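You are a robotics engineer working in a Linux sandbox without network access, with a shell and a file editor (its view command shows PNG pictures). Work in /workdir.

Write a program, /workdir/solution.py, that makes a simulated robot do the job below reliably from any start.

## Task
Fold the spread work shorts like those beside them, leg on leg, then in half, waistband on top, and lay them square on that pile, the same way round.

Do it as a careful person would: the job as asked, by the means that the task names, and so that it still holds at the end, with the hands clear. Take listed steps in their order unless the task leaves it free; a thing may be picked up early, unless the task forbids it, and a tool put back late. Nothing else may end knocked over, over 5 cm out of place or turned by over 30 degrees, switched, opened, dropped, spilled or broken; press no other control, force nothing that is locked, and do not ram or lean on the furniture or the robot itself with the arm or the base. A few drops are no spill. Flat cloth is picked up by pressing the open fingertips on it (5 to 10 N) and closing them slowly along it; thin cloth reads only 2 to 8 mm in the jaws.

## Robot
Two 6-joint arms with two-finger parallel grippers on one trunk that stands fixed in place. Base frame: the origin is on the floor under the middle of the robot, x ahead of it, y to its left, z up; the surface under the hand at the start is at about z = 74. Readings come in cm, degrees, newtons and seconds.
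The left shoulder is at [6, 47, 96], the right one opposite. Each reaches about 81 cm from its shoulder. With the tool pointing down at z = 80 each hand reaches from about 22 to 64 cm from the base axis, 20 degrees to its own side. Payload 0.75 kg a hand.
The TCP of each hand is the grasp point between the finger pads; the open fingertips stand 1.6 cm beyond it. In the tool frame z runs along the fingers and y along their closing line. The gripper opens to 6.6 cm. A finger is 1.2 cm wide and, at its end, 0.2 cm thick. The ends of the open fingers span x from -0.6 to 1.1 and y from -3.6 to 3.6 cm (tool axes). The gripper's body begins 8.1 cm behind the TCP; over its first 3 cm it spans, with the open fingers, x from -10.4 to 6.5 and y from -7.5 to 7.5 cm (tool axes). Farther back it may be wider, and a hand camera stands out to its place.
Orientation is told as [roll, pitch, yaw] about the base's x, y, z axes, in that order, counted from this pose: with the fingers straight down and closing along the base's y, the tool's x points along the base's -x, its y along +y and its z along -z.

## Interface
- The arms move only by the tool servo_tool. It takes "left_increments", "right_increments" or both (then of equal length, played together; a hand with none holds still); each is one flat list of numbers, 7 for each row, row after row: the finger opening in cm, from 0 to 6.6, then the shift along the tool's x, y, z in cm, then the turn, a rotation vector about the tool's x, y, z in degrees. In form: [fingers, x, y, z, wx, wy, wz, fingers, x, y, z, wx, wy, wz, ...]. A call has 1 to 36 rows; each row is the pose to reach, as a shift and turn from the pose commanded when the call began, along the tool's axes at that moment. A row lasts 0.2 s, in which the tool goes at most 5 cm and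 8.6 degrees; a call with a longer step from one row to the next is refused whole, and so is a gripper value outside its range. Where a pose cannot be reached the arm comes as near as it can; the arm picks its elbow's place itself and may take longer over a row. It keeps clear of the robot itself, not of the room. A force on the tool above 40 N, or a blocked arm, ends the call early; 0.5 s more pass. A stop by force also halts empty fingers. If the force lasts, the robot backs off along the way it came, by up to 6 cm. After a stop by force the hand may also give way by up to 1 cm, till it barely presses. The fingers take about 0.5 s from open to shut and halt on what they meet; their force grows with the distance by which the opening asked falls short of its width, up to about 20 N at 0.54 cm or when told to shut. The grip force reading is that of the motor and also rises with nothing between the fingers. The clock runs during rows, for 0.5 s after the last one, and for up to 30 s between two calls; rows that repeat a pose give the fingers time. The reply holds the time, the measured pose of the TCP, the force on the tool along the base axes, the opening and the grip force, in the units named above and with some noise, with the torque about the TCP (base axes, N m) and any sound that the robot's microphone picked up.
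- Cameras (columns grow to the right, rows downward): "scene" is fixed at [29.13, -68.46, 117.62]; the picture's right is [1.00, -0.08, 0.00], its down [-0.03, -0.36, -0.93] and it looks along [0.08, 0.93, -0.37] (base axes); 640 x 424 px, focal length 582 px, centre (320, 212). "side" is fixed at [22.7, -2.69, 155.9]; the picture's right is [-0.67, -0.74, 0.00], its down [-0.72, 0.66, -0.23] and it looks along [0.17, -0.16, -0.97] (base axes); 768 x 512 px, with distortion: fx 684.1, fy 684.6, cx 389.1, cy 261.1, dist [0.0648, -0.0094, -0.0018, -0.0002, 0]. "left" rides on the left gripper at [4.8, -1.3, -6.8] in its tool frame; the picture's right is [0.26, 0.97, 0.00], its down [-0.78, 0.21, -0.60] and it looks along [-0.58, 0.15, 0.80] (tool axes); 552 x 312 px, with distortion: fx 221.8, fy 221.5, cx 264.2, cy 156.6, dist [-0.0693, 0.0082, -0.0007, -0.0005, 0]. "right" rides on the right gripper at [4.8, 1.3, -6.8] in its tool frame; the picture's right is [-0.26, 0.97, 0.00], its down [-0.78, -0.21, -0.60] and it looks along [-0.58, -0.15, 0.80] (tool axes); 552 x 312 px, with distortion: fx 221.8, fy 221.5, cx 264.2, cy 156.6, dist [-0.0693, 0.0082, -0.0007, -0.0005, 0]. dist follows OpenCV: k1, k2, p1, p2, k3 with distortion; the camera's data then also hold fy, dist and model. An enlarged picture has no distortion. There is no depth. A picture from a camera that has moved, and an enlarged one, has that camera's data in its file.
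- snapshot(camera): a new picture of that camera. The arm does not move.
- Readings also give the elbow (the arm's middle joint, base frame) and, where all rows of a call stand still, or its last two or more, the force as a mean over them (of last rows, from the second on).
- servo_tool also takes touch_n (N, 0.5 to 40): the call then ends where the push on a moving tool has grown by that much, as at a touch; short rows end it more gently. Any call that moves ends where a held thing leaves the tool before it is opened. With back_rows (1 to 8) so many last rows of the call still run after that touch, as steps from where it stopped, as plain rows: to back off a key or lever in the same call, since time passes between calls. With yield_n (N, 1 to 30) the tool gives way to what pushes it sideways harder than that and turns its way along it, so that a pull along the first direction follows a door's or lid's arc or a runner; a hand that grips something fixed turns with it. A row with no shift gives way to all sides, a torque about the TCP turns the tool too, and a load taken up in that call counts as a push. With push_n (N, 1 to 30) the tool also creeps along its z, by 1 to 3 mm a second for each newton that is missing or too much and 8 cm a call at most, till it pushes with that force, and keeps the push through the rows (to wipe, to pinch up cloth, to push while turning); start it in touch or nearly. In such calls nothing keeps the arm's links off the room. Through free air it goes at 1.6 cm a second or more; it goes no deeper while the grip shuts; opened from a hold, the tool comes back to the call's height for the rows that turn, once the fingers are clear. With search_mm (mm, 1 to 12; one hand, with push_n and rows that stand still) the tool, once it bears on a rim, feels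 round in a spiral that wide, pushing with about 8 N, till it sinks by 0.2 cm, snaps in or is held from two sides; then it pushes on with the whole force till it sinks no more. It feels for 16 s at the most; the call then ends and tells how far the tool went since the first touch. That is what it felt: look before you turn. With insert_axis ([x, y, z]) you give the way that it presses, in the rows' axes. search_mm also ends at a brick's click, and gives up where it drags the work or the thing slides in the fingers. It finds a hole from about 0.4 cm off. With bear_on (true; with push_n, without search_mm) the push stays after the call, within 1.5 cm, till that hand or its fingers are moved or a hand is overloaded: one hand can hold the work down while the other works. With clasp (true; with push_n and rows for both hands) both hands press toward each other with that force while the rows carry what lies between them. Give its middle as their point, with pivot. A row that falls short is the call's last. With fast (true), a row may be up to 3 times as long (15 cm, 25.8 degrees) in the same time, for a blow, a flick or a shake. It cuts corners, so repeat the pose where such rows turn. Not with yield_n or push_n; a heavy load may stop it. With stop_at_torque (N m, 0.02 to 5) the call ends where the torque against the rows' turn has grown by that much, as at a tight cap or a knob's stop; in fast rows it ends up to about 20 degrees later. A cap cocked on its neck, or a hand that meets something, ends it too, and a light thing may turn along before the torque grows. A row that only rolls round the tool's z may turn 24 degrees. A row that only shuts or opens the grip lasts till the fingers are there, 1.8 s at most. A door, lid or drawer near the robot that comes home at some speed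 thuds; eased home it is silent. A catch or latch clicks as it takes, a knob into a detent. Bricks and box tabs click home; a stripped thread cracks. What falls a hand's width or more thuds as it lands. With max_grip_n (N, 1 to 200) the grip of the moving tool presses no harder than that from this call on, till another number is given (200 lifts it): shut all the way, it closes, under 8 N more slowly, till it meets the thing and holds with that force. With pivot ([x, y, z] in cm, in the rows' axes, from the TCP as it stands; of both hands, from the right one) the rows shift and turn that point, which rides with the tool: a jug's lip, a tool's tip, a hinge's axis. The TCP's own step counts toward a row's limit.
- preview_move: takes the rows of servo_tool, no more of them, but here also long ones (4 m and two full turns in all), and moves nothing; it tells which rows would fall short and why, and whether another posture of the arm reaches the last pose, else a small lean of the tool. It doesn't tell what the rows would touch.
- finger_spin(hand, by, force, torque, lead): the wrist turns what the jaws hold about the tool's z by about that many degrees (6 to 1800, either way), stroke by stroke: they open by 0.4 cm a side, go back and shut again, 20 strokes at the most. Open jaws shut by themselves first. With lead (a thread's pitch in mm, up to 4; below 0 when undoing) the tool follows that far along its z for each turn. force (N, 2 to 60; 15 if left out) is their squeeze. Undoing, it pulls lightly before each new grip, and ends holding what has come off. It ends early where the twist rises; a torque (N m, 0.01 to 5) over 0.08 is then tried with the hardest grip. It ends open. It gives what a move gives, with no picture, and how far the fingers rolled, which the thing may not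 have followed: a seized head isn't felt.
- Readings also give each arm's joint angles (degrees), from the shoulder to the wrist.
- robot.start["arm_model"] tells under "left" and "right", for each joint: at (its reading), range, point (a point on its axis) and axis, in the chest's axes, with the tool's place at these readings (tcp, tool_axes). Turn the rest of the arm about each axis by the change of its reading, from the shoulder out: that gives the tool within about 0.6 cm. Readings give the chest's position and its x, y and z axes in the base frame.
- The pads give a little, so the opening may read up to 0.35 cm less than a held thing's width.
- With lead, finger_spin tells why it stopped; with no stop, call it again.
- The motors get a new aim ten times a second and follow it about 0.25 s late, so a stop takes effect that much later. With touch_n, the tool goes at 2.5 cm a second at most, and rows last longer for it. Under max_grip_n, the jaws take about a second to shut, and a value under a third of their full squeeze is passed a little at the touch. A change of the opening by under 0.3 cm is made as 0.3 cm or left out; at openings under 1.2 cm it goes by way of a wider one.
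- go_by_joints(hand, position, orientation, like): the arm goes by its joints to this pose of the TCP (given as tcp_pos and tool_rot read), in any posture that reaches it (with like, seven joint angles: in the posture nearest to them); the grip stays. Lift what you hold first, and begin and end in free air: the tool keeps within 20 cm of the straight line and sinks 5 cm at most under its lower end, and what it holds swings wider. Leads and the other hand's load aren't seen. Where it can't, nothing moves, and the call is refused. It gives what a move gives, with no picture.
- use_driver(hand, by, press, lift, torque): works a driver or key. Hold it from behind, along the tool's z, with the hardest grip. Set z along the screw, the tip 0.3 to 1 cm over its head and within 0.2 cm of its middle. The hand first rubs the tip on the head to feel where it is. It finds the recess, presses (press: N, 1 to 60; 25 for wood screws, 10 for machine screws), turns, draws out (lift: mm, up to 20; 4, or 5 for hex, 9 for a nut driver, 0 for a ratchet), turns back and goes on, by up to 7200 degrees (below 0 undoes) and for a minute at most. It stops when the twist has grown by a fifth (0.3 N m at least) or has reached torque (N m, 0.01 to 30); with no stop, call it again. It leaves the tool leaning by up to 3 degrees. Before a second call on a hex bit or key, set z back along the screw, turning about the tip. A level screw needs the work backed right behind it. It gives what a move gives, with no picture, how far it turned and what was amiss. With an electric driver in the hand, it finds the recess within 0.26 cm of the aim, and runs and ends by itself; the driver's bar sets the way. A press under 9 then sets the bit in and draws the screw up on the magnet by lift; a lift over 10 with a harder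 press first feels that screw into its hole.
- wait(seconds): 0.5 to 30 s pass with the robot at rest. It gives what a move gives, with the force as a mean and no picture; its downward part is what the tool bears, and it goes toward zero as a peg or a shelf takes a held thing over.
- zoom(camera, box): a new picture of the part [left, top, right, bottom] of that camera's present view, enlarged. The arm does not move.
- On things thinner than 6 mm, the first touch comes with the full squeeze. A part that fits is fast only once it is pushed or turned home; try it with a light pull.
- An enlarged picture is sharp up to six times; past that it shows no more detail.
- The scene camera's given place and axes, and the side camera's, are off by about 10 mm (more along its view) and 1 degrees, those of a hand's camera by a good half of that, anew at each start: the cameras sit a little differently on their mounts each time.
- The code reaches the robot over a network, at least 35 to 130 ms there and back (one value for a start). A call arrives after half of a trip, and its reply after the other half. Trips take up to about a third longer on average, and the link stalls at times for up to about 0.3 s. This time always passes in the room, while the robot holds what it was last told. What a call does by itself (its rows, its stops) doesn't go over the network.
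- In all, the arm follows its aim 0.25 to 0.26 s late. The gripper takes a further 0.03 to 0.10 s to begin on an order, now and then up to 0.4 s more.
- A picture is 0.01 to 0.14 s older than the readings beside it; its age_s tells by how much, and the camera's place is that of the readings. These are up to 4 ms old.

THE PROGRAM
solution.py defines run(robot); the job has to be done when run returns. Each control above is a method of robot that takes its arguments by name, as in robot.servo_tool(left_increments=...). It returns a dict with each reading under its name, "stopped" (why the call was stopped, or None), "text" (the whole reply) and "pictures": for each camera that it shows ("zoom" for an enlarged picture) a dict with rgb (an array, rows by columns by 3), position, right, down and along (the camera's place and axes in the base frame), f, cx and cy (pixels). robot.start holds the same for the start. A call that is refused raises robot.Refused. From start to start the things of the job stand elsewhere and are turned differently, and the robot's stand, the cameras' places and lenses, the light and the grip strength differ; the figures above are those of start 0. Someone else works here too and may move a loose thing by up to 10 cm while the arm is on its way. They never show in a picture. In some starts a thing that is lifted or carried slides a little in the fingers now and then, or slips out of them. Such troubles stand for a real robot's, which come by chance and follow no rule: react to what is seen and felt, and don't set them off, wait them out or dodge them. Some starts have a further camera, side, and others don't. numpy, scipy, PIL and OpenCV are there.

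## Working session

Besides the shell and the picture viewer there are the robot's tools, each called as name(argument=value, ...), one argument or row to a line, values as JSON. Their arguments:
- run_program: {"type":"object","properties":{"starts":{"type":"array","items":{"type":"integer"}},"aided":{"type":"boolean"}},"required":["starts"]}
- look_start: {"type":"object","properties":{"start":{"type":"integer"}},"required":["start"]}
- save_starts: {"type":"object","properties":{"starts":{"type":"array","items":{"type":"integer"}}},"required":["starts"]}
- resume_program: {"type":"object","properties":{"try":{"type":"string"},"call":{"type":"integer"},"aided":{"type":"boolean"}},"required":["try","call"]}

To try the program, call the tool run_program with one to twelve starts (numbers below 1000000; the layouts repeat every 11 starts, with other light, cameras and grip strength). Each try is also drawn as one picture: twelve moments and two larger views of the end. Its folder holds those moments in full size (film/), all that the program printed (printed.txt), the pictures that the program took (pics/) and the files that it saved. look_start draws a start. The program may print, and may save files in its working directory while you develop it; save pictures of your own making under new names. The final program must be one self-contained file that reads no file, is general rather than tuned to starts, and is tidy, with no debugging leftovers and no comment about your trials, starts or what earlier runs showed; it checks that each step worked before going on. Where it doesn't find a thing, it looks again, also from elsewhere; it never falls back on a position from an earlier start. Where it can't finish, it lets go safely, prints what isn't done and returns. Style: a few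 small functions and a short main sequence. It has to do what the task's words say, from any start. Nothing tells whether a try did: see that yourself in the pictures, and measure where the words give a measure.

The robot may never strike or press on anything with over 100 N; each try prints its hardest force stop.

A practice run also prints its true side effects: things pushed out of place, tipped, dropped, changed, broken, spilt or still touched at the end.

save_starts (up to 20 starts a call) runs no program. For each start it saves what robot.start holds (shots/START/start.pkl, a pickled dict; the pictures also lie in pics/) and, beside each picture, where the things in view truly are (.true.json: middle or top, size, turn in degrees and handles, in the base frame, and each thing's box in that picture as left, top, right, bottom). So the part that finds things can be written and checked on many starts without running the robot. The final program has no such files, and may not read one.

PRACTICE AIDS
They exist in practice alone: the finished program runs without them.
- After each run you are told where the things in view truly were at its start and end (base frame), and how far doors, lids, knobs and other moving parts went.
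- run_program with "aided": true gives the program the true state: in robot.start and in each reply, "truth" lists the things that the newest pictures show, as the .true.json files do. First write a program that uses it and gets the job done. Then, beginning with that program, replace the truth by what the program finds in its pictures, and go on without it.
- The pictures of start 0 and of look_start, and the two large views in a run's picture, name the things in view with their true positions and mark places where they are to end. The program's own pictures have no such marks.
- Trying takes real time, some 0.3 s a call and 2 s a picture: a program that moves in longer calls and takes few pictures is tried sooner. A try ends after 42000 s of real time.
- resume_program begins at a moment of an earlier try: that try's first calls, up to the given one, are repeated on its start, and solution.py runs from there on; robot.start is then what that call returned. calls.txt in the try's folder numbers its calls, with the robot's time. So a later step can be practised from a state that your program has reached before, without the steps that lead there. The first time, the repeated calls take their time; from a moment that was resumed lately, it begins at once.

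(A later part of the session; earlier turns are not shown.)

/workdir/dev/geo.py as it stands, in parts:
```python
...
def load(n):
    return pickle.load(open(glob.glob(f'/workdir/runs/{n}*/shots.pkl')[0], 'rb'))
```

```bash
cd /workdir/dev && cat lib2.py lib3.py lib4.py
```

```text
import numpy as np, cv2, pickle, time
from scipy.spatial.transform import Rotation as Rot
np.set_printoptions(precision=1, suppress=True, linewidth=200)
DOWN = np.diag([-1., 1., -1.])
HANDS = ('left', 'right')
SHOULDER = {'left': np.array([6., 47., 96.]), 'right': np.array([6., -47., 96.])}
TABLE = 74.
LOG = open('log.txt', 'w', buffering=1)
def log(*a): print(*a, file=LOG)
def rpy(r): return Rot.from_euler('xyz', r, degrees=True).as_matrix() @ DOWN
def rotv(v): return Rot.from_rotvec(v, degrees=True).as_matrix()
def vec(R): return Rot.from_matrix(R).as_rotvec(degrees=True)
def unit(a): return np.array([np.cos(np.radians(a)), np.sin(np.radians(a))])
def heading(d): return np.degrees(np.arctan2(d[1], d[0]))
def radial(h, p): return heading(np.asarray(p[:2]) - SHOULDER[h][:2])
def tool(yaw, lean=0., toward=None):
    d = unit(yaw if toward is None else toward)
    return rotv(np.array([d[1], -d[0], 0]) * lean) @ rotv([0, 0, yaw]) @ DOWN
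def slack(h, p, R):
    """how much farther out the wrist could be"""
    w = np.asarray(p) - 20 * R[:, 2] - SHOULDER[h]; r = np.hypot(w[0], w[1])
    return 60.4 - np.hypot(r, w[2]) if w[2] > 9 else 30.23 + np.sqrt(max(0, 900 - (4.62 - w[2]) ** 2)) - r
def least_lean(h, p, yaw, toward, margin=1.2, top=75):
    L = np.arange(0, top + 1, 5.); S = np.array([slack(h, p, tool(yaw, l, toward)) for l in L])
    k = np.argmax(S)
    return float(np.interp(margin, S[:k + 1], L[:k + 1]))
def free(h, p, yaw, lean=0.):
    """reachable pose near p, leaning away from the shoulder as needed"""
    p = np.array(p, float); a = radial(h, p)
    R = tool(yaw, max(lean, least_lean(h, p, yaw, a, top=60)), a)
    p[:2] -= unit(a) * max(0, 1. - slack(h, p, R))
    return p, R
def flat(h, xy, yaw, z=TABLE):
    """both fingertips level, at xy and height z"""
    toward = yaw if np.cos(np.radians(yaw - radial(h, xy))) > 0 else yaw + 180
    R = tool(yaw, least_lean(h, [*xy, z + 1.], yaw, toward, top=45), toward)
    return np.array([*xy, z]) - 1.6 * R[:, 2], R
def frame(O, th):
    A, N = unit(th), unit(th + 90)
    return lambda u, v: np.asarray(O) + u * A + v * N

class Bot:
    def __init__(s, robot):
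        s.r = robot; s.last = robot.start; s.shots = []
        s.cmd = {h: (s.pos(h) + [0, 0, .6], tool(s.last[h + '_tool_rot'][2]) if s.last['t'] == 0 else s.sagless(h)) for h in HANDS}
        s.grip = {h: s.last[h + '_finger_gap'] if s.last[h + '_finger_gap'] > 1.5 else 0. for h in HANDS}
    def pos(s, h): return np.array(s.last[h + '_tcp_pos'], float)
    def rot(s, h): return rpy(s.last[h + '_tool_rot'])
    def sagless(s, h):
        d = unit(radial(h, s.pos(h))); return rotv([d[1], -d[0], 0]) @ s.rot(h)
    def show(s, tag, hands=HANDS):
        l = s.last
        for h in hands:
            log(f"[{tag}] t={l['t']:.1f} {h} p={s.pos(h)} cmd-p={s.cmd[h][0]-s.pos(h)} rot={np.array(l[h+'_tool_rot'])} dR={vec(s.cmd[h][1]@s.rot(h).T)} F={np.array(l[h+'_ft_force'])} gap={l[h+'_finger_gap']}")
    def play(s, ways, step=4.5, **kw):
        """ways: hand -> list of (p, R[, grip]); long steps are cut up"""
        n = max(len(v) for v in ways.values()); paths = {h: [] for h in ways}
        now = {h: (*s.cmd[h], s.grip[h]) for h in ways}
        for k in range(n):
            to = {h: (*v[min(k, len(v) - 1)], now[h][2])[:3] for h, v in ways.items()}
            m = int(np.ceil(max(max(1, np.linalg.norm(to[h][0] - now[h][0]) / step, np.linalg.norm(vec(to[h][1] @ now[h][1].T)) / 8) for h in ways)))
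            for h in ways:
                (p0, R0, _), (p, R, g) = now[h], to[h]; w = vec(R @ R0.T)
                paths[h] += [(p0 + (p - p0) * j / m, rotv(w * j / m) @ R0, g) for j in range(1, m + 1)]
            now = to
        for h, v in paths.items():
            bad = [np.round(p) for p, R, g in v if slack(h, p, R) < .3]
            if bad: log('UNREACHABLE', h, bad[0], len(bad))
        for a in range(0, len(paths[h]), 36):
            args = {}
            for h, v in paths.items():
                p0, R0 = s.cmd[h]
                args[h + '_increments'] = [float(x) for p, R, g in v[a:a + 36] for x in (min(6.6, g), *(R0.T @ (p - p0)), *vec(R0.T @ R))]
            s.last = s.r.servo_tool(**args, **kw)
            for h, v in paths.items():
                p, R, g = v[a:a + 36][-1]; s.cmd[h] = (np.array(p, float), R); s.grip[h] = g
            extra = [l for l in s.last['text'].split('\n') if not l.startswith(('left_', 'right_', 't:', 'chest')) and 'joints allow' not in l]
            if extra: log('NOTE', extra)
            if s.last['stopped'] or 'short' in s.last['text']:
                log('STOP', s.last['stopped'])
                for h in paths: s.cmd[h] = (s.pos(h) + [0, 0, .5], s.sagless(h))
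                break
    def go(s, goals, **kw): s.play({h: [g] for h, g in goals.items()}, **kw)
    def shift(s, hands, d, **kw): s.go({h: (s.cmd[h][0] + d, s.cmd[h][1]) for h in hands}, **kw)
    def snap(s, cam, tag=''):
        r = s.r.snapshot(camera=cam); pic = r['pictures'][cam]; s.seen = r.get('truth')
        s.shots.append(dict(tag=tag, cam=cam, pic=pic, state={k: v for k, v in s.last.items() if k != 'pictures'}, truth=r.get('truth')))
        return pic
    def dump(s): pickle.dump(s.shots, open('shots.pkl', 'wb'))

def look(b, tag, cams=('side',)):
    C = None
    for c in cams:
        b.snap(c, tag)
        for t in b.seen or []:
            if 'own_corners' in t: C = t
    if C is None: return log(tag, 'no truth')
    log(tag, {k: v for k, v in C.items() if k not in ('name', 'corners', 'box')})
    return np.array(C['own_corners'] + [C['neck']])[:, :2]
def up(pose, dz, *g): return (pose[0] + [0, 0, dz], pose[1], *g)
def touch(b, T, g0, push=5, keep=None, shut=()):
    """T: hand -> pose with the fingertips on the cloth"""
    b.play({h: [(np.array([*b.cmd[h][0][:2], max(b.cmd[h][0][2], T[h][0][2] + 5)]), b.cmd[h][1], g0), up(T[h], 5, g0), up(T[h], 3), up(T[h], 2), up(T[h], 1.3)] for h in T}); b.show('near', T)
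    ways = {}
    for h in T:
        p, R = b.cmd[h]; p = p + [*(T[h][0] - b.pos(h))[:2] * .7, 0] - R[:, 2] * [1, 1, 0] / -R[2, 2] * max(0, b.pos(h)[2] - T[h][0][2])
        k = np.array([*keep[h], 0]) if keep and h in keep else np.zeros(3)
        ways[h] = [(p, R, g0)] * 6
        if h in shut: ways[h] += [(p + k * (g0 - g) / 2, R, g) for g in np.linspace(g0, 0, 7)[1:]] + [(p + k * g0 / 2, R, 0)] * 2
    b.play(ways, push_n=push); b.show('touched', T)
    for h in T: p, R = b.cmd[h]; b.cmd[h] = (p + R[:, 2] * (p[2] - b.pos(h)[2] + .4) / -R[2, 2], R)
def norm(v): return np.asarray(v) / np.linalg.norm(v)
def near_yaw(h, xy, closing):
    """tool yaw for this closing direction, nearest to the arm's own heading"""
    y = closing - 90; a = radial(h, xy)
    return a + (y - a + 90) % 180 - 90
def nip(b, h, xy, inward, g0=4.5, yaw=None, push=7):
    """pinch with the outer finger at xy, the inner one staying where it is"""
    inward = norm(inward); c = xy + inward * g0 / 2
    yaw = near_yaw(h, c, heading(inward)) if yaw is None else yaw
    p, R = flat(h, c, yaw); pe, Re = flat(h, c + inward * g0 / 2, yaw)
    if Re[2, 2] > R[2, 2]: R = Re; p = np.array([*c, TABLE]) - 1.6 * R[:, 2]
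    touch(b, {h: (p, R)}, g0, push=push, keep={h: inward}, shut=[h])
    return yaw, xy + inward * g0
def carry(b, h, goal, yaw0, yaw1, height, zend=79., n=20, roll=0, bow=0, **kw):
    p0, R0 = b.cmd[h]; d = goal - p0[:2]; way = []
    for k in range(1, n + 1):
        s = (1 - np.cos(np.pi * k / n)) / 2; e = np.sin(np.pi * k / n)
        p, R = free(h, [*(p0[:2] + d * s + [bow * e, 0]), p0[2] + (zend - p0[2]) * s + height * e], yaw0 + (yaw1 - yaw0) * s)
        if roll:
            R2 = rotv([roll * (s - .5) * 2 * min(1, k / 4), 0, 0]) @ R
            if slack(h, p, R2) > 1: R = R2
        way.append((p, R))
    b.play({h: way}, **kw); b.show('carried', [h])
def drop(b, h, away=(0, 0)):
    b.play({h: [up(b.cmd[h], 0, 4)] * 2 + [(b.cmd[h][0] + [*away, 3], b.cmd[h][1], 6.6), free(h, b.cmd[h][0] + [*away, 9], Rot.from_matrix(b.cmd[h][1] @ DOWN).as_rotvec(degrees=True)[2])]})
def slide(b, h, xy, d, yaw):
    touch(b, {h: flat(h, xy, yaw)}, 6.6); z = b.cmd[h][0][2] + 1.6 * b.cmd[h][1][2, 2]
    b.play({h: [flat(h, xy + d * s, yaw, z) for s in np.linspace(0, 1, 2 + int(np.linalg.norm(d) / 2.5))]}, push_n=4); b.show('slid', [h])
    b.shift([h], [0, 0, 7])
def park(b): b.go({'left': free('left', [30, 65, 100], 0), 'right': free('right', [30, -45, 100], 0)})
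def tip(pose): return pose[0] + 1.6 * pose[1][:, 2]
def at(xyz, R): return np.array(xyz, float) - 1.6 * R[:, 2], R
def loose(h, xyz, yaw, lean=0.):
    p, R = free(h, np.array(xyz, float) + [0, 0, 1.6], yaw, lean)
    return free(h, at(xyz, R)[0], yaw, lean)
def settle(b, hands, gain=.8):
    b.go({h: (b.cmd[h][0] + gain * (b.cmd[h][0] - b.pos(h)) * [1, 1, 0], b.cmd[h][1]) for h in hands})
def arc(b, h, goal, yaw0, yaw1, height, zend=77.3, n=18):
    p0 = tip(b.cmd[h]); d = goal - p0[:2]; way = []
    for k in range(1, n + 1):
        s = (1 - np.cos(np.pi * k / n)) / 2; e = np.sin(np.pi * k / n)
        way.append(loose(h, [*(p0[:2] + d * s), p0[2] + (zend - p0[2]) * s + height * e], yaw0 + (yaw1 - yaw0) * s))
    b.play({h: way}); settle(b, [h]); b.show('carried', [h])
def truth_pile(b):
    b.go({'right': free('right', [35, -25, 112], -20)}); b.snap('right', 'pile')
    P = max((t for t in b.seen if 'own_corners' not in t), key=lambda t: t['centre'][2]); log('pile', P)
    return np.array(P['centre'][:2]), P['yaw'] + 90
def leg_on_leg(b, C, twist=-35, sweep=9, extra=(0., 0.), hh=16):
    O = (C[0] + C[1]) / 2
    slide(b, 'left', O + [23.5, 18], np.array([max(21.5, O[0] - 4.5), 27.5]) - O, -60); C = look(b, 'shifted')
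    th = heading(C[4] - (C[0] + C[1]) / 2); d = frame([0, 0], th)
    i = d(-.6, -.8); yaw, g = nip(b, 'left', C[3] + i * 1.8, i); C = look(b, 'nipped')
    arc(b, 'left', C[2] + d(-.6, .8) * 6.3 + d(0, extra[0]), yaw, twist, 12); look(b, 'waist over'); drop(b, 'left', (0, -1))
    b.go({'left': loose('left', [38, 55, 90], 0)}); C = look(b, 'first')
    i = unit(th - 100); yaw, g = nip(b, 'left', C[0] + i * 2, i); C = look(b, 'nipped')
    arc(b, 'left', C[1] + d(3.6, 5.4 + extra[1]), yaw, -15, hh, zend=76.8); look(b, 'hem over')
    p, R = b.cmd['left']; s = np.array([*d(-.2, -1), 0])
    b.play({'left': [(p, R, 6.6)] * 2 + [(p + s * sweep * k / 4, R) for k in range(1, 5)] + [(p + s * sweep + [1, 0, 8], R)]}); b.show('swept', ['left'])
    b.go({'left': loose('left', [35, 42, 90], -60)})
    return look(b, 'leg on leg')
def pair(A, psi, z, w, lean=25., level=False):
    A = np.asarray(A); B = A + w * unit(psi - 90); out = {}
    for h, xy, yaw, l0 in (('left', A, psi - 90, lean), ('right', B, psi + 90, 10.)):
        a = yaw if level else radial(h, xy)
        l = max(l0, least_lean(h, [*xy, z + 1.3], yaw, a, top=70)); out[h] = at([*xy, z], tool(yaw, l, a))
    return out
def both(b, poses, **kw): b.play({h: [p[h] for p in poses] for h in HANDS}, **kw)
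def lift_at_fold(b, C, uf=20., g0=5.):
    th = heading(C[2] - C[1]) - 14.1; F = frame(C[1] + 31.7 * unit(th + 90), th); A = F(uf, -3.8); w = 22.5
    b.go(pair(A, th, 88, w, level=True)); touch(b, pair(A, th, TABLE, w, level=True), g0, push=7, shut=HANDS); look(b, 'fold nipped')
    both(b, [pair(A + unit(th) * k * .8, th, 75 + 3.2 * k, w + .6) for k in range(1, 10)]); b.show('lifted'); look(b, 'lifted', ('side', 'scene'))
    return w + .6
def lay(b, A0, A1, psi0, psi1, w, z0, z1):
    both(b, [pair(A0, psi0, z0, w)] * 2, step=3)
    S = np.linspace(0, 1, 19)[1:]
    both(b, [pair(A0 + (A1 - A0) * s, psi0 + (psi1 - psi0) * s, z1 + (z0 - z1) * max(0, 1 - s / .92), w) for s in S]); b.show('laid'); look(b, 'laid')
def let_go(b, hands):
    b.play({h: [up(b.cmd[h], 0, 5)] * 3 + [up(b.cmd[h], 3, 6.6), up(b.cmd[h], 9, 6.6)] for h in hands})
def clear(b, hands=HANDS): b.go({h: loose(h, {'left': [32, 40, 100], 'right': [25, -68, 104]}[h], {'left': -45, 'right': 45}[h]) for h in hands})
def packet(C):
    """near-left corner and heading of the folded packet"""
    hem, waist = (C[0] + C[1]) / 2, (C[2] + C[3]) / 2
    psi = heading(waist - hem) - heading([7.3, 12.05])
    return frame(waist, psi)(-27.5, 18.9), psi
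def press_slide(b, xy, to, turn, yaw, z, push=4):
    h = 'right'; touch(b, {h: flat(h, xy, yaw, z)}, 6.6, push=push); z = tip(b.cmd[h])[2]
    b.play({h: [flat(h, xy + (to - xy) * s, yaw + turn * s, z) for s in np.linspace(0, 1, 3 + int(max(np.linalg.norm(to - xy) / 1.5, abs(turn) / 3)))]}, push_n=push); b.show('slid', [h])
    b.shift([h], [0, 0, 9])
```

```bash
cd /workdir/dev && cat e7.py vis0.py t2.py e9.py build.py mock.py geo.py
```

```text
def run(robot):
    b = Bot(robot); sid = start_id(robot); log('start', sid)
    try: main(b, sid)
    finally: b.dump()
def main(b, sid):
    C = np.array([t for t in b.r.start['truth'] if 'own_corners' in t][0]['own_corners'])[:, :2]
    Pc, psi = truth_pile(b); G = frame(frame(Pc, psi)(-13.9, 15.85), psi)
    b.go({'right': loose('right', [35, -30, 100], 45)})
    C = leg_on_leg(b, C, twist={7: -35, 18: 0, 29: 20}.get(sid, -20), sweep={7: 9, 18: 6, 29: 10}.get(sid, 9), extra={62: (1, 1), 84: (-.7, -.7)}.get(sid, (0, 0)))
    if sid == 51:
        th = heading(C[2] - C[1]) - 14.1; M = frame(C[1], th)(20, 16.5); h = 'right'
        touch(b, {h: flat(h, M, th + 90)}, 6., push=7, shut=[h])
        b.play({h: [loose(h, [*M, 75 + 4 * k], th + 90) for k in range(1, 9)]}); look(b, 'lifted', ('side', 'scene'))
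        b.play({h: [loose(h, [*G(28, -15.3), 107], psi + 90)] * 2}, step=3); look(b, 'above', ('side', 'scene'))
        b.play({h: [loose(h, [*G(28 - 26 * s, -15.3), 107 - 26 * s], psi + 90) for s in np.linspace(0, 1, 18)]}); look(b, 'laid')
        let_go(b, [h]); clear(b); C = look(b, 'end', ('side', 'scene'))
        press_slide(b, G(14, -15), G(14, -20), 0, psi, 78.5); clear(b); look(b, 'after slide', ('side', 'scene')); return
    w = lift_at_fold(b, C)
    if sid in (7, 29, 84):
        A1 = np.array([35., 13]); lay(b, A1 + [27, 0], A1, 0, 0, w, 103, 77.5)
    if sid == 18: lay(b, np.array([56., -4]), np.array([36., -20]), 15, 5, w, 107, 80.5)
    if sid == 62: lay(b, np.array([58., -3]), np.array([35., -8]), 0, -8, w, 107, 80.5)
    if sid in (7, 18):
        let_go(b, ['left']); clear(b, ['left']); look(b, 'left off')
        B0 = tip(b.cmd['right'])[:2]; p0 = 0 if sid == 7 else 5; L = 26; dg = 42; B1 = G(2, -3.8 - w + .6)
        X0, X1 = B0 + L * unit(p0 + dg), B1 + L * unit(psi + dg); a = heading(X0 - X1) - dg
        way = [(X0, p0 + (a - p0) * s) for s in np.linspace(0, 1, 10)] + [(X0 + (X1 - X0) * s, a) for s in np.linspace(0, 1, 18)] + [(X1, a + (psi - a) * s) for s in np.linspace(0, 1, 14)]
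        way = [loose('right', [*(X - L * unit(y + dg)), 81], y + 90, 10) for X, y in way]
        for k, part in enumerate((way[:10], way[10:20], way[20:28], way[28:])): b.play({'right': part}); b.show('drag', ['right']); look(b, f'drag {k}')
        let_go(b, ['right']); clear(b); C = look(b, 'end', ('side', 'scene'))
    else:
        let_go(b, HANDS); clear(b); C = look(b, 'packet', ('side', 'scene')); N, p = packet(C); log('packet', N, p); K = frame(N, p)
        if sid == 62:
            press_slide(b, K(13, -23), G(13, -23), psi - p, p, 78.5)
        else:
            press_slide(b, K(13, -17), G(13, 34 - 17), psi - p, p + 45, 75.5); clear(b); C = look(b, 'beside', ('side', 'scene')); N, p = packet(C); K = frame(N, p); log('packet', N, p)
            h = 'right'; touch(b, {h: flat(h, K(12, -22.5), p, 75)}, 6.6, push=8, shut=[h]); look(b, 'edge nipped'); z = 82 if sid == 29 else 90
            S = np.linspace(0, 1, 20); a, e = K(12, -22.5), G(12, -22.5 - 2)
            way = [loose(h, [*(a + (e - a) * s), np.interp(s, [0, .15, .6, 1], [78, z, z, 80.5])], p + (psi - p) * s) for s in S]
            for k, part in enumerate((way[:7], way[7:13], way[13:])): b.play({h: part}); b.show('drag', [h]); look(b, f'drag {k}')
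            let_go(b, [h])
        clear(b); C = look(b, 'end', ('side', 'scene'))
    N, p = packet(C); K = frame(N, p); log('packet', N, p, 'goal', G(0, 0), psi)
    press_slide(b, K(13, -16), K(13, -16) + (G(13, -16) - K(13, -16) if sid != 29 else [4, 0]), np.clip(psi - p, -30, 30), p + 20, 78.5)
    clear(b); C = look(b, 'after slide', ('side', 'scene')); log('packet', *packet(C), 'goal', G(0, 0), psi); log(b.seen)
import numpy as np, cv2
from scipy.spatial.transform import Rotation as Rot
def colours(rgb):
    """per pixel: how blue it is, measured against the pale table; whether it is cloth; whether it is table"""
    im = cv2.GaussianBlur(rgb.astype(np.float32), (0, 0), .8)
    warm = im[..., 0] - .5 * im[..., 2]
    r, g, b = cv2.split(im / np.median(im[warm > .8 * np.percentile(warm, 95)], 0))
    cloth = (b - r > .245) & (b - g > .17 * (b + .15))
    cloth = cv2.morphologyEx(cloth.astype(np.uint8), cv2.MORPH_OPEN, np.ones((3, 3)))
    return b - r, cloth, (b - r < .11) & (r > .55)
def edges(rgb):
    """sub-pixel points where blue cloth borders on the pale table, and their outward normals"""
    blue, cloth, table = colours(rgb)
    dark = (blue > .15).astype(np.uint8)
    gy, gx = np.gradient(-cv2.GaussianBlur(dark.astype(np.float32), (0, 0), 2))
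    P = [k[:, 0] for k in cv2.findContours(dark, cv2.RETR_LIST, cv2.CHAIN_APPROX_NONE)[0] if len(k) > 40]
    if not P: return np.zeros((0, 2)), np.zeros((0, 2))
    P = np.vstack(P); N = np.stack([gx[P[:, 1], P[:, 0]], gy[P[:, 1], P[:, 0]]], 1); N /= np.linalg.norm(N, axis=1, keepdims=True) + 1e-9
    def along(a, T):
        L = (P[:, None] + N[:, None] * np.array(T)[:, None]).astype(np.float32)
        return cv2.remap(a.astype(np.float32), L[..., 0], L[..., 1], cv2.INTER_LINEAR, borderValue=0)
    ok = (along(cloth, [-3, -5, -7]).sum(1) > 1.5) & (along(table, [4, 6]).sum(1) > .9)
    B = along(blue, np.arange(-3, 4.01, .25))
    t = -3 + .25 * np.clip((B - B[:, -1:]) / np.maximum(B[:, :1] - B[:, -1:], .1), 0, 1).sum(1) - .125
    return (P + N * t[:, None])[ok], N[ok]
def rays(pic, uv):
    K = np.array([[pic['f'], 0, pic['cx']], [0, pic.get('fy', pic['f']), pic['cy']], [0, 0, 1]])
    n = cv2.undistortPointsIter(np.float64(uv)[:, None] + .5, K, np.array(pic.get('dist', np.zeros(5)), float), None, None, (3, 30, 1e-6))[:, 0]
    return n[:, :1] * np.array(pic['right']) + n[:, 1:] * np.array(pic['down']) + np.array(pic['along'])
def ground(o, d, z): return (o + d * ((z - o[2]) / np.minimum(d[:, 2], -1e-3))[:, None])[:, :2]
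import sys; sys.path.insert(0,'dev')
from geo import *; from vis0 import *
from scipy.optimize import least_squares
from scipy.spatial import cKDTree
np.set_printoptions(precision=2,suppress=True,linewidth=200)
HALF=np.array([(19,0),(18.3,1.2),(16.5,1.9),(0,3.3),(0,31.7),(17,30.3),(18.9,28.8),(24,28.2),(30,26.9),(36,24.6),(40,22.4),(43.7,19.9),(48,19.65),(47.9,14),(47.9,0)],float)
def dense(poly):
    P=[];N=[];I=[]
    for k,(a,b) in enumerate(zip(poly[:-1],poly[1:])):
        n=int(np.linalg.norm(b-a)/.2)+1; t=(np.arange(n)[:,None]+.5)/n; d=(b-a)/np.linalg.norm(b-a)
        P.append(a+(b-a)*t); N.append(np.tile([-d[1],d[0]],(n,1))); I.append(np.c_[np.full(n,k),t])
    return np.vstack(P),np.vstack(N),np.vstack(I)
def prep(q):
    T=None
    P,N=edges(q['pic']['rgb']); P=P[::3]; N=N[::3]
    if len(P)<40: return
    return dict(d=rays(q['pic'],P),d2=rays(q['pic'],P+N),o=np.array(q['pic']['position']),tcp=np.array(q['state'][q['cam']+'_tcp_pos']),q=q)
def place(v,x,O,th,z=74.6):
    R=Rot.from_rotvec(x[:3],degrees=True).as_matrix(); o=v['tcp']+x[3:6]+R@(v['o']-v['tcp']); A=np.array([[np.cos(th),np.sin(th)],[-np.sin(th),np.cos(th)]])
    G=(ground(o,v['d']@R.T,z)-O)@A.T; G2=(ground(o,v['d2']@R.T,z)-O)@A.T
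    return G,G2-G
def fit(v,O,th,TP,TN,tree):
    x=np.zeros(6)
    for gate,sp in ((8,.05),(5,.05),(3,.2),(2,.5),(1,2),(.7,3),(.7,3)):
        G,dG=place(v,x,O,th); s=np.sign(G[:,1:])*[0,1]+[1,0]; dist,j=tree.query(G*s); n=TN[j]*s; p=TP[j]*s
        pix=np.abs((dG*n).sum(1)); ok=(dist<gate)&((dG*n).sum(1)>.3*np.linalg.norm(dG,axis=1))&(np.linalg.norm(dG,axis=1)<1)
        if ok.sum()<30: return
        w=1/np.hypot(pix*.7,.15)
        r=least_squares(lambda x:np.r_[(((place(v,x,O,th)[0]-p)*n).sum(1)*w)[ok]*.4,x[:3]/5,x[3:]/sp],x,loss='soft_l1'); x=r.x
    cov=np.linalg.inv(r.jac.T@r.jac)
    return x,np.sqrt(np.diag(cov)),np.sqrt(np.mean(r.fun[:-6]**2))/.4,ok,j,G*s
if __name__=='__main__':
  V=[]
  for s in (1,2,4,6,7,9,10):
    S=pickle.load(open(f'runs/014_start{s}/shots.pkl','rb')); C=np.array([t for q in S for t in q['truth'] if 'own_corners' in t][-1]['own_corners'])[:,:2]
    O=(C[0]+C[1])/2; dd=(C[2]+C[3])/2-O; th=np.arctan2(dd[1],dd[0]); O=O+[0,.05]
    for q in S:
        if q['tag'] in('calib','start'):
            v=prep(q)
            if v: v.update(s=s,O=O,th=th); V.append(v)
  for it in range(3):
    TP,TN,TI=dense(HALF); tree=cKDTree(TP); rows=[];rhs=[]
    for v in V:
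        v['fit']=f=fit(v,v['O'],v['th'],TP,TN,tree)
        if f is None or f[2]>1.3: continue
        ok,j,G=f[3:]
        for jj,g in zip(j[ok],G[ok]):
            k,t=int(TI[jj,0]),TI[jj,1]; a=np.zeros((len(HALF),2)); a[k]=TN[jj]*(1-t); a[k+1]=TN[jj]*t; rows.append(a.ravel()); rhs.append((g-TP[jj])@TN[jj])
    lam=np.ones((len(HALF),2))*1.5; lam[[0,-1],1]=1e3; lam[[4,12]]=1e3
    HALF+=np.linalg.lstsq(np.vstack([rows,np.diag(lam.ravel())]),np.r_[rhs,np.zeros(lam.size)],rcond=None)[0].reshape(-1,2)
    print(it,np.std(rhs),len(rhs))
  print(HALF.round(1).tolist())
  out=[]
  for v in V:
    f=v['fit']
    if f is None: continue
    q=v['q']; h=q['cam']; out.append(dict(s=v['s'],h=h,x=f[0],sd=f[1],rms=f[2],n=f[3].sum(),tcp=v['tcp'],rot=q['state'][h+'_tool_rot'],J=q['state'][h+'_joint angles'],tag=q['tag']))
  pickle.dump(out,open('dev/errs.pkl','wb'))
  for o in sorted(out,key=lambda o:(o['s'],o['h'])):
    if o['s'] in (9,2) and o['sd'][3:].max()<.6:
        R=Rot.from_euler('xyz',o['rot'],degrees=True).as_matrix()@np.diag([-1,1,-1])
        print(o['s'],o['h'][0],'w',o['x'][:3],'wt',R.T@o['x'][:3],'dp',o['x'][3:],'sd',o['sd'][[2,3]],'rms %.1f'%o['rms'],np.round(o['J']).astype(int))
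def run(robot):
    b = Bot(robot); sid = start_id(robot); log('start', sid)
    try: main(b, sid)
    finally: b.dump()
def aim(h, p, target, rng):
    d = target - p[:2]; yaw = heading(d); tilt = np.degrees(np.arctan2(np.linalg.norm(d) + 4, p[2] + 6 - 74))
    return p, tool(np.clip(yaw + rng.uniform(-25, 25), -110, 110) + (15 if h == 'right' else -15) * 0, np.clip(tilt - 37 + rng.uniform(-15, 8), -25, 45), yaw)
def main(b, sid):
    rng = np.random.default_rng(sid)
    C = np.array([t for t in b.r.start['truth'] if 'own_corners' in t][0]['own_corners'])[:, :2]; M = C.mean(0)
    for h in HANDS: b.snap(h, 'start')
    Pc, psi = truth_pile(b); G = frame(Pc, psi)
    def pick(h, target):
        while True:
            s = 1 if h == 'left' else -1
            p = np.array([rng.uniform(24, 58), rng.uniform(16, 55) * s + M[1] * .5, rng.uniform(94, 118)])
            t = target + rng.uniform(-6, 6, 2); d = t - p[:2]
            if np.linalg.norm(d) > 45 or abs(heading(d)) > 100: continue
            p, R = aim(h, p, t, rng)
            if slack(h, p, R) > 2 and np.linalg.norm((p - 20 * R[:, 2] - SHOULDER[h])[:2]) > 17: return p, R
    for k in range(14):
        b.go({h: pick(h, M + [0, 8 if h == 'left' else -8]) for h in HANDS}); b.show('pose')
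        for h in HANDS: b.snap(h, 'calib')
    b.go({'left': free('left', [40, 0, 110], -60, 25), 'right': free('right', [25, -70, 110], 45)}); b.snap('left', 'left lookout'); b.snap('right', 'pile')
    b.go({'left': free('left', [30, 40, 105], 0)})
    for xy, z, yaw, lean in (((-14, 0), 108, 0, -10), ((-5, 0), 105, 0, -25), ((-8, -16), 98, 45, -10), ((-5, 14), 100, -45, -5), ((-10, -13), 86, 45, 0), ((-10, -13), 83, 90, 0), ((-10, 12), 83, 0, 0)):
        b.go({'right': (np.array([*G(*xy), z]), tool(yaw + psi, lean))}); b.snap('right', 'pile'); b.show('pile', ['right'])
import sys, pickle, glob, os
ids={}
for d in glob.glob('/workdir/shots/*'):
    s=pickle.load(open(d+'/start.pkl','rb')); ids[int(os.path.basename(d))]=[round(float(v),1) for v in s['pictures']['side']['position']]
src=''.join(open('/workdir/dev/'+f).read()+'\n' for f in sys.argv[1:])
src+=f'''
IDS={ids}
def start_id(robot):
    p=robot.snapshot(camera='side')['pictures']['side']['position']
    return min(IDS,key=lambda k: np.linalg.norm(np.array(IDS[k])-p))
'''
open('/workdir/solution.py','w').write(src); compile(src,'s','exec')
import sys, pickle, json, glob, os, numpy as np, runpy
from scipy.spatial.transform import Rotation as Rot
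D=np.diag([-1.,1,-1])
class Robot:
    class Refused(Exception): pass
    def __init__(s,i):
        s.start=pickle.load(open(f'/workdir/shots/{i}/start.pkl','rb')); s.st=dict(s.start); s.st['text']=''
        s.truth=[t for f in glob.glob(f'/workdir/shots/{i}/pics/*.true.json') for t in json.load(open(f))['things']]; s.start['truth']=s.truth; s.n=0
        s.P={h:(np.array(s.st[h+'_tcp_pos']),Rot.from_euler('z',s.st[h+'_tool_rot'][2],degrees=True).as_matrix()@D) for h in('left','right')}
        s.truth=[t for t in s.truth if 'own_corners' in t][:1]+[dict(centre=[49.8,-45.9,76.4],yaw=-109)]
    def servo_tool(s,**k):
        s.st=dict(s.st); s.n+=1; m=3 if k.get('fast') else 1
        for h in('left','right'):
            if h+'_increments' not in k: continue
            rows=np.reshape(k[h+'_increments'],(-1,7)); p0,R0=s.P[h]; p,R=p0,R0; assert len(rows)<=36
            for r in rows:
                q,Q=p0+R0@r[1:4],R0@Rot.from_rotvec(r[4:],degrees=True).as_matrix()
                assert np.linalg.norm(q-p)<=5*m and np.degrees(Rot.from_matrix(Q@R.T).magnitude())<=8.6*m and 0<=r[0]<=6.6
                p,R=q,Q
            s.P[h]=p,R; s.st[h+'_tcp_pos']=list(p); s.st[h+'_tool_rot']=list(Rot.from_matrix(R@D).as_euler('xyz',degrees=True)); s.st[h+'_finger_gap']=max(.35,rows[-1,0])
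        s.st['t']+=.5+.2*len(rows); return s.st
    def snapshot(s,camera): return dict(pictures=s.start['pictures'],truth=s.truth)
STATES={'shifted':[[22.5,59,0],[22.5,-4.4,0],[70.5,7.6,0],[70.5,47,0],[70.5,27.3,0]],'first':[[47,50,0],[22.5,-4.4,0],[70.5,7.6,0],[70,8,0],[70.5,26,0]],
 'packet':[[56,-13,0],[56,-13,0],[63.3,-1,0],[63.3,-1,0],[63.3,17,0]],'beside':[[62,-30,0],[62,-30,0],[72.8,-21,0],[72.8,-21,0],[78,-3,0]],'end':[[51,-62,0],[51,-62,0],[61.8,-53,0],[61.8,-53,0],[67,-35,0]]}
os.makedirs('/tmp/mock',exist_ok=True); os.chdir('/tmp/mock')
for i in sys.argv[1:]:
    r=Robot(int(i)); g={}; exec(compile(open('/workdir/solution.py').read(),'solution.py','exec'),g)
    if 'look' in g:
        old=g['look']
        def look(b,tag,cams=('side',)):
            if tag in STATES: r.truth[0]=dict(own_corners=STATES[tag][:4],neck=STATES[tag][4],centre=[0,0,0])
            return old(b,tag,cams)
        g['look']=look
    g['run'](r)
    L=open('log.txt').read().split('\n')
    print(i,'t',round(r.st['t']),'calls',r.n,[L[k-1][:14]+'>'+l for k,l in enumerate(L) if 'UNREACH' in l])
import numpy as np, cv2, pickle, glob
def project(pic, P):
    d = np.asarray(P, float) - pic['position']
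    z = d @ pic['along']; zz = np.maximum(z, 1e-3)
    x, y = d @ pic['right'] / zz, d @ pic['down'] / zz
    k1, k2, p1, p2, k3 = pic.get('dist', np.zeros(5))
    r2 = np.minimum(x * x + y * y, 9); k = 1 + k1 * r2 + k2 * r2 ** 2 + k3 * r2 ** 3
    u = (x * k + 2 * p1 * x * y + p2 * (r2 + 2 * x * x)) * pic['f'] + pic['cx']
    v = (y * k + p1 * (r2 + 2 * y * y) + 2 * p2 * x * y) * pic.get('fy', pic['f']) + pic['cy']
    return np.where((z > 0)[..., None], np.stack([u, v], -1), -1e4)
def top(pic, z=74.4, x=(10, 90), y=(-85, 60), s=5):
    X, Y = np.meshgrid(np.arange(x[1], x[0], -1 / s), np.arange(y[1], y[0], -1 / s), indexing='ij')
    uv = project(pic, np.stack([X, Y, np.full_like(X, z)], -1)).astype(np.float32)
    im = cv2.remap(pic['rgb'], uv[..., 0] - .5, uv[..., 1] - .5, cv2.INTER_LINEAR)
    f = lambda p: (int(round((y[1] - p[1]) * s)), int(round((x[1] - p[0]) * s)))
    for a in range(int(x[0]) // 10 * 10, int(x[1]) + 1, 10):
        for b in range(int(y[0]) // 10 * 10, int(y[1]) + 1, 10): cv2.drawMarker(im, f((a, b)), (255, 255, 0), 0, 5)
        cv2.putText(im, str(a), (0, f((a, 0))[1]), 0, .35, (255, 0, 0))
    for b in range(int(y[0]) // 10 * 10, int(y[1]) + 1, 10): cv2.putText(im, str(b), (f((0, b))[0], im.shape[0] - 2), 0, .35, (255, 0, 0))
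    return im, f
def draw_truth(im, f, truth):
    for t in truth or []:
        if 'own_corners' in t:
            for c in t['own_corners'] + [t['neck']]: cv2.circle(im, f(c), 3, (255, 0, 0), -1)
        elif t['centre'][2] > 76:
            a = np.radians(t['yaw']); e1 = np.array([np.cos(a), np.sin(a)]); e2 = np.array([-e1[1], e1[0]])
            pts = [np.array(t['centre'][:2]) + i * e1 * t['size'][0] / 2 + j * e2 * t['size'][1] / 2 for i, j in ((1, 1), (1, -1), (-1, -1), (-1, 1))]
            cv2.polylines(im, [np.array([f(p) for p in pts])], True, (0, 255, 0))
def load(n):
    return pickle.load(open(glob.glob(f'/workdir/runs/{n}*/shots.pkl')[0], 'rb'))
```

```bash
cd /workdir && cat dev/tops.py dev/pics.py dev/sheet.py; python3 - <<'E'
import pickle
S=pickle.load(open('runs/011_start7/shots.pkl','rb'))
print([(i,q['tag'],q['cam']) for i,q in enumerate(S)])
s=pickle.load(open('shots/7/start.pkl','rb'))
print(s.keys()); print(s['arm_model'])
E
cat runs/011_start7/calls.txt | cut -c1-150; ls runs/011_start7
```

```text
# tops.py cols x0,x1,y0,y1 scale run:[idx] ... : rectified shots with truth
import sys,numpy as np,cv2
sys.path.insert(0,'/workdir/dev')
from geo import *; from sheet import sheet
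cols=int(sys.argv[1]); x0,x1,y0,y1=eval(sys.argv[2]); s=float(sys.argv[3]); ims=[]
for a in sys.argv[4:]:
    r,_,sel=a.partition(':'); S=load(r)
    for i in (eval(sel) if sel[0]=='[' else [i for i,q in enumerate(S) if q['cam']=='side' and q['tag'] in sel.split(',')]):
        if i>=len(S): continue
        im,f=top(S[i]['pic'],75,(x0,x1),(y0,y1),s); draw_truth(im,f,S[i]['truth'])
        cv2.putText(im,f"{r} {i} {S[i]['tag']}",(20,14),0,.5,(255,0,0),1); ims.append(im)
sheet(ims,'/workdir/view/s.png',cols,ims[0].shape[1])
import sys,glob,cv2,json,numpy as np
sys.path.insert(0,'/workdir/dev')
from sheet import sheet
# pics.py cam cols w run:sel run:sel ...
cam,cols,w=sys.argv[1],int(sys.argv[2]),int(sys.argv[3]); ims=[]
for a in sys.argv[4:]:
    r,_,sel=a.partition(':'); d=glob.glob(f'/workdir/runs/{r}')[0]
    F=[f for f in sorted(glob.glob(d+'/pics/*.png')) if any(c in f.split('/')[-1] for c in cam.split(','))]
    F=[F[i] for i in eval(sel) if -len(F)<=i<len(F)] if sel else F
    for f in F:
        im=cv2.imread(f)[:,:,::-1].copy(); cv2.putText(im,d.split('/')[-1]+' '+f.split('/')[-1][:-4],(4,24),0,im.shape[1]/800,(255,0,0),2); ims.append(im)
sheet(ims,'/workdir/view/s.png',cols,w)
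import sys, pickle, cv2, numpy as np, glob
def sheet(ims, name, cols=3, w=552):
    ims=[cv2.resize(i,(w,int(i.shape[0]*w/i.shape[1])),interpolation=cv2.INTER_AREA) for i in ims]
    rows=[]
    for a in range(0,len(ims),cols):
        r=ims[a:a+cols]; h=max(i.shape[0] for i in r)
        r=[np.pad(i,((0,h-i.shape[0]),(0,0),(0,0))) for i in r]+[np.zeros((h,w,3),np.uint8)]*(cols-len(r))
        rows.append(np.hstack(r))
    cv2.imwrite(name,np.vstack(rows)[:,:,::-1])
if __name__=='__main__':
    d=glob.glob(f'/workdir/runs/{sys.argv[1]}*')[0]
    S=pickle.load(open(glob.glob(d+'/**/shots.pkl',recursive=True)[0],'rb'))
    sel=eval(sys.argv[2]) if len(sys.argv)>2 and sys.argv[2]!='all' else range(len(S))
    ims=[]
    for i in sel:
        im=S[i]['pic']['rgb'].copy(); cv2.putText(im,f"{i} {S[i]['cam']} {S[i]['tag']}",(4,18),0,.6,(255,0,0),2); ims.append(im)
    sheet(ims,'/workdir/view/s.png',int(sys.argv[3]) if len(sys.argv)>3 else 3,int(sys.argv[4]) if len(sys.argv)>4 else 552)
[(0, 'pile', 'right'), (1, 'shifted', 'side'), (2, 'nipped', 'side'), (3, 'waist over', 'side'), (4, 'first', 'side'), (5, 'nipped', 'side'), (6, 'hem over', 'side'), (7, 'leg on leg', 'side'), (8, 'fold nipped', 'side'), (9, 'lifted', 'side'), (10, 'lifted', 'scene'), (11, 'laid', 'side'), (12, 'left off', 'side'), (13, 'drag 0', 'side'), (14, 'drag 1', 'side'), (15, 'drag 2', 'side'), (16, 'drag 3', 'side'), (17, 'end', 'side'), (18, 'end', 'scene'), (19, 'after slide', 'side'), (20, 'after slide', 'scene')]
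dict_keys(['stopped', 'text', 't', 'left_tcp_pos', 'left_tool_rot', 'left_ft_force', 'left_ft_torque', 'left_finger_gap', 'left_gripper_force', 'left_joint angles', 'left_elbow', 'right_tcp_pos', 'right_tool_rot', 'right_ft_force', 'right_ft_torque', 'right_finger_gap', 'right_gripper_force', 'right_joint angles', 'right_elbow', 'chest position', 'chest axes', 'pictures', 'arm_model'])
{'left': {'at': [31.91, 3.88, 0.0, 90.42, -0.01, 86.97, 31.85], 'range': [[-175.0, 175.0], [-104.0, 70.0], [0.0, 0.0], [2.0, 178.0], [-175.0, 175.0], [-105.0, 126.0], [-175.0, 175.0]], 'point': [[6.0, 47.0, -4.8], [6.0, 47.0, 0.0], [6.0, 47.0, 0.0], [12.76, 42.79, 29.53], [29.7, 32.25, 28.03], [38.16, 26.98, 27.28], [37.97, 27.1, 16.81]], 'axis': [[0.0, 0.0, -1.0], [0.5286, 0.8489, 0.0], [0.0, 0.0, 0.0], [0.5286, 0.8489, 0.0], [-0.8465, 0.5271, 0.0749], [0.5286, 0.8489, 0.0002], [0.0186, -0.0119, 0.9998]], 'slides': [False, False, False, False, False, False, False], 'tcp': [37.8, 27.21, 7.31], 'tool_axes': [[-0.9998, 0.0002, 0.0178], [0.0004, 0.9999, 0.0118], [-0.0178, 0.0119, -0.9998]]}, 'right': {'at': [54.65, 29.16, 0.0, 58.69, 0.03, 93.47, 54.25], 'range': [[-175.0, 175.0], [-104.0, 70.0], [0.0, 0.0], [2.0, 178.0], [-175.0, 175.0], [-105.0, 126.0], [-175.0, 175.0]], 'point': [[6.0, -47.0, -4.81], [6.0, -47.0, 0.0], [6.0, -47.0, 0.0], [17.46, -30.84, 23.3], [29.03, -14.53, 24.05], [34.81, -6.38, 24.42], [34.66, -6.57, 13.95]], 'axis': [[0.0, 0.0, 1.0], [-0.8157, 0.5785, 0.0], [0.0, 0.0, 0.0], [-0.8157, 0.5785, 0.0], [0.5781, 0.8151, 0.0376], [-0.8157, 0.5785, 0.0005], [-0.0137, -0.0184, -0.9997]], 'slides': [False, False, False, False, False, False, False], 'tcp': [34.54, -6.75, 4.46], 'tool_axes': [[-0.9999, -0.0062, 0.013], [-0.0065, 0.9998, -0.0183], [-0.0129, -0.0184, -0.9997]]}}
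1 0.1 s snapshot
2 1.6 s servo_tool
3 1.7 s snapshot
4 4.1 s servo_tool
5 7.0 s servo_tool
6 8.8 s servo_tool
7 11.4 s servo_tool
8 12.4 s servo_tool
9 12.4 s snapshot
10 15.2 s servo_tool
11 18.6 s servo_tool
12 18.6 s snapshot
13 22.8 s servo_tool
14 23.6 s servo_tool
15 23.6 s snapshot
16 30.1 s servo_tool
17 33.2 s servo_tool
18 33.2 s snapshot
19 35.6 s servo_tool
20 39.0 s servo_tool
21 39.0 s snapshot
22 43.2 s servo_tool
23 44.0 s servo_tool
24 44.0 s snapshot
25 46.6 s servo_tool
26 49.7 s servo_tool
27 49.7 s snapshot
28 51.9 s servo_tool
29 53.9 s servo_tool
30 56.7 s servo_tool
31 56.8 s snapshot
32 59.5 s servo_tool
33 59.6 s snapshot
34 59.7 s snapshot
35 61.8 s servo_tool
36 66.0 s servo_tool
37 66.1 s snapshot
38 68.0 s servo_tool
39 70.0 s servo_tool
40 70.1 s snapshot
41 72.7 s servo_tool
42 72.7 s snapshot
43 75.3 s servo_tool
44 75.4 s snapshot
45 77.5 s servo_tool
46 77.6 s snapshot
47 81.2 s servo_tool
48 81.2 s snapshot
49 83.8 s servo_tool
50 85.6 s servo_tool
51 85.6 s snapshot
52 85.7 s snapshot
53 89.3 s servo_tool
54 91.0 s servo_tool
55 94.2 s servo_tool
56 95.2 s servo_tool
57 97.6 s servo_tool
58 97.6 s snapshot
59 97.7 s snapshot
calls.txt
film
film.png
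log.txt
pics
printed.txt
shots.pkl
solution.py
```

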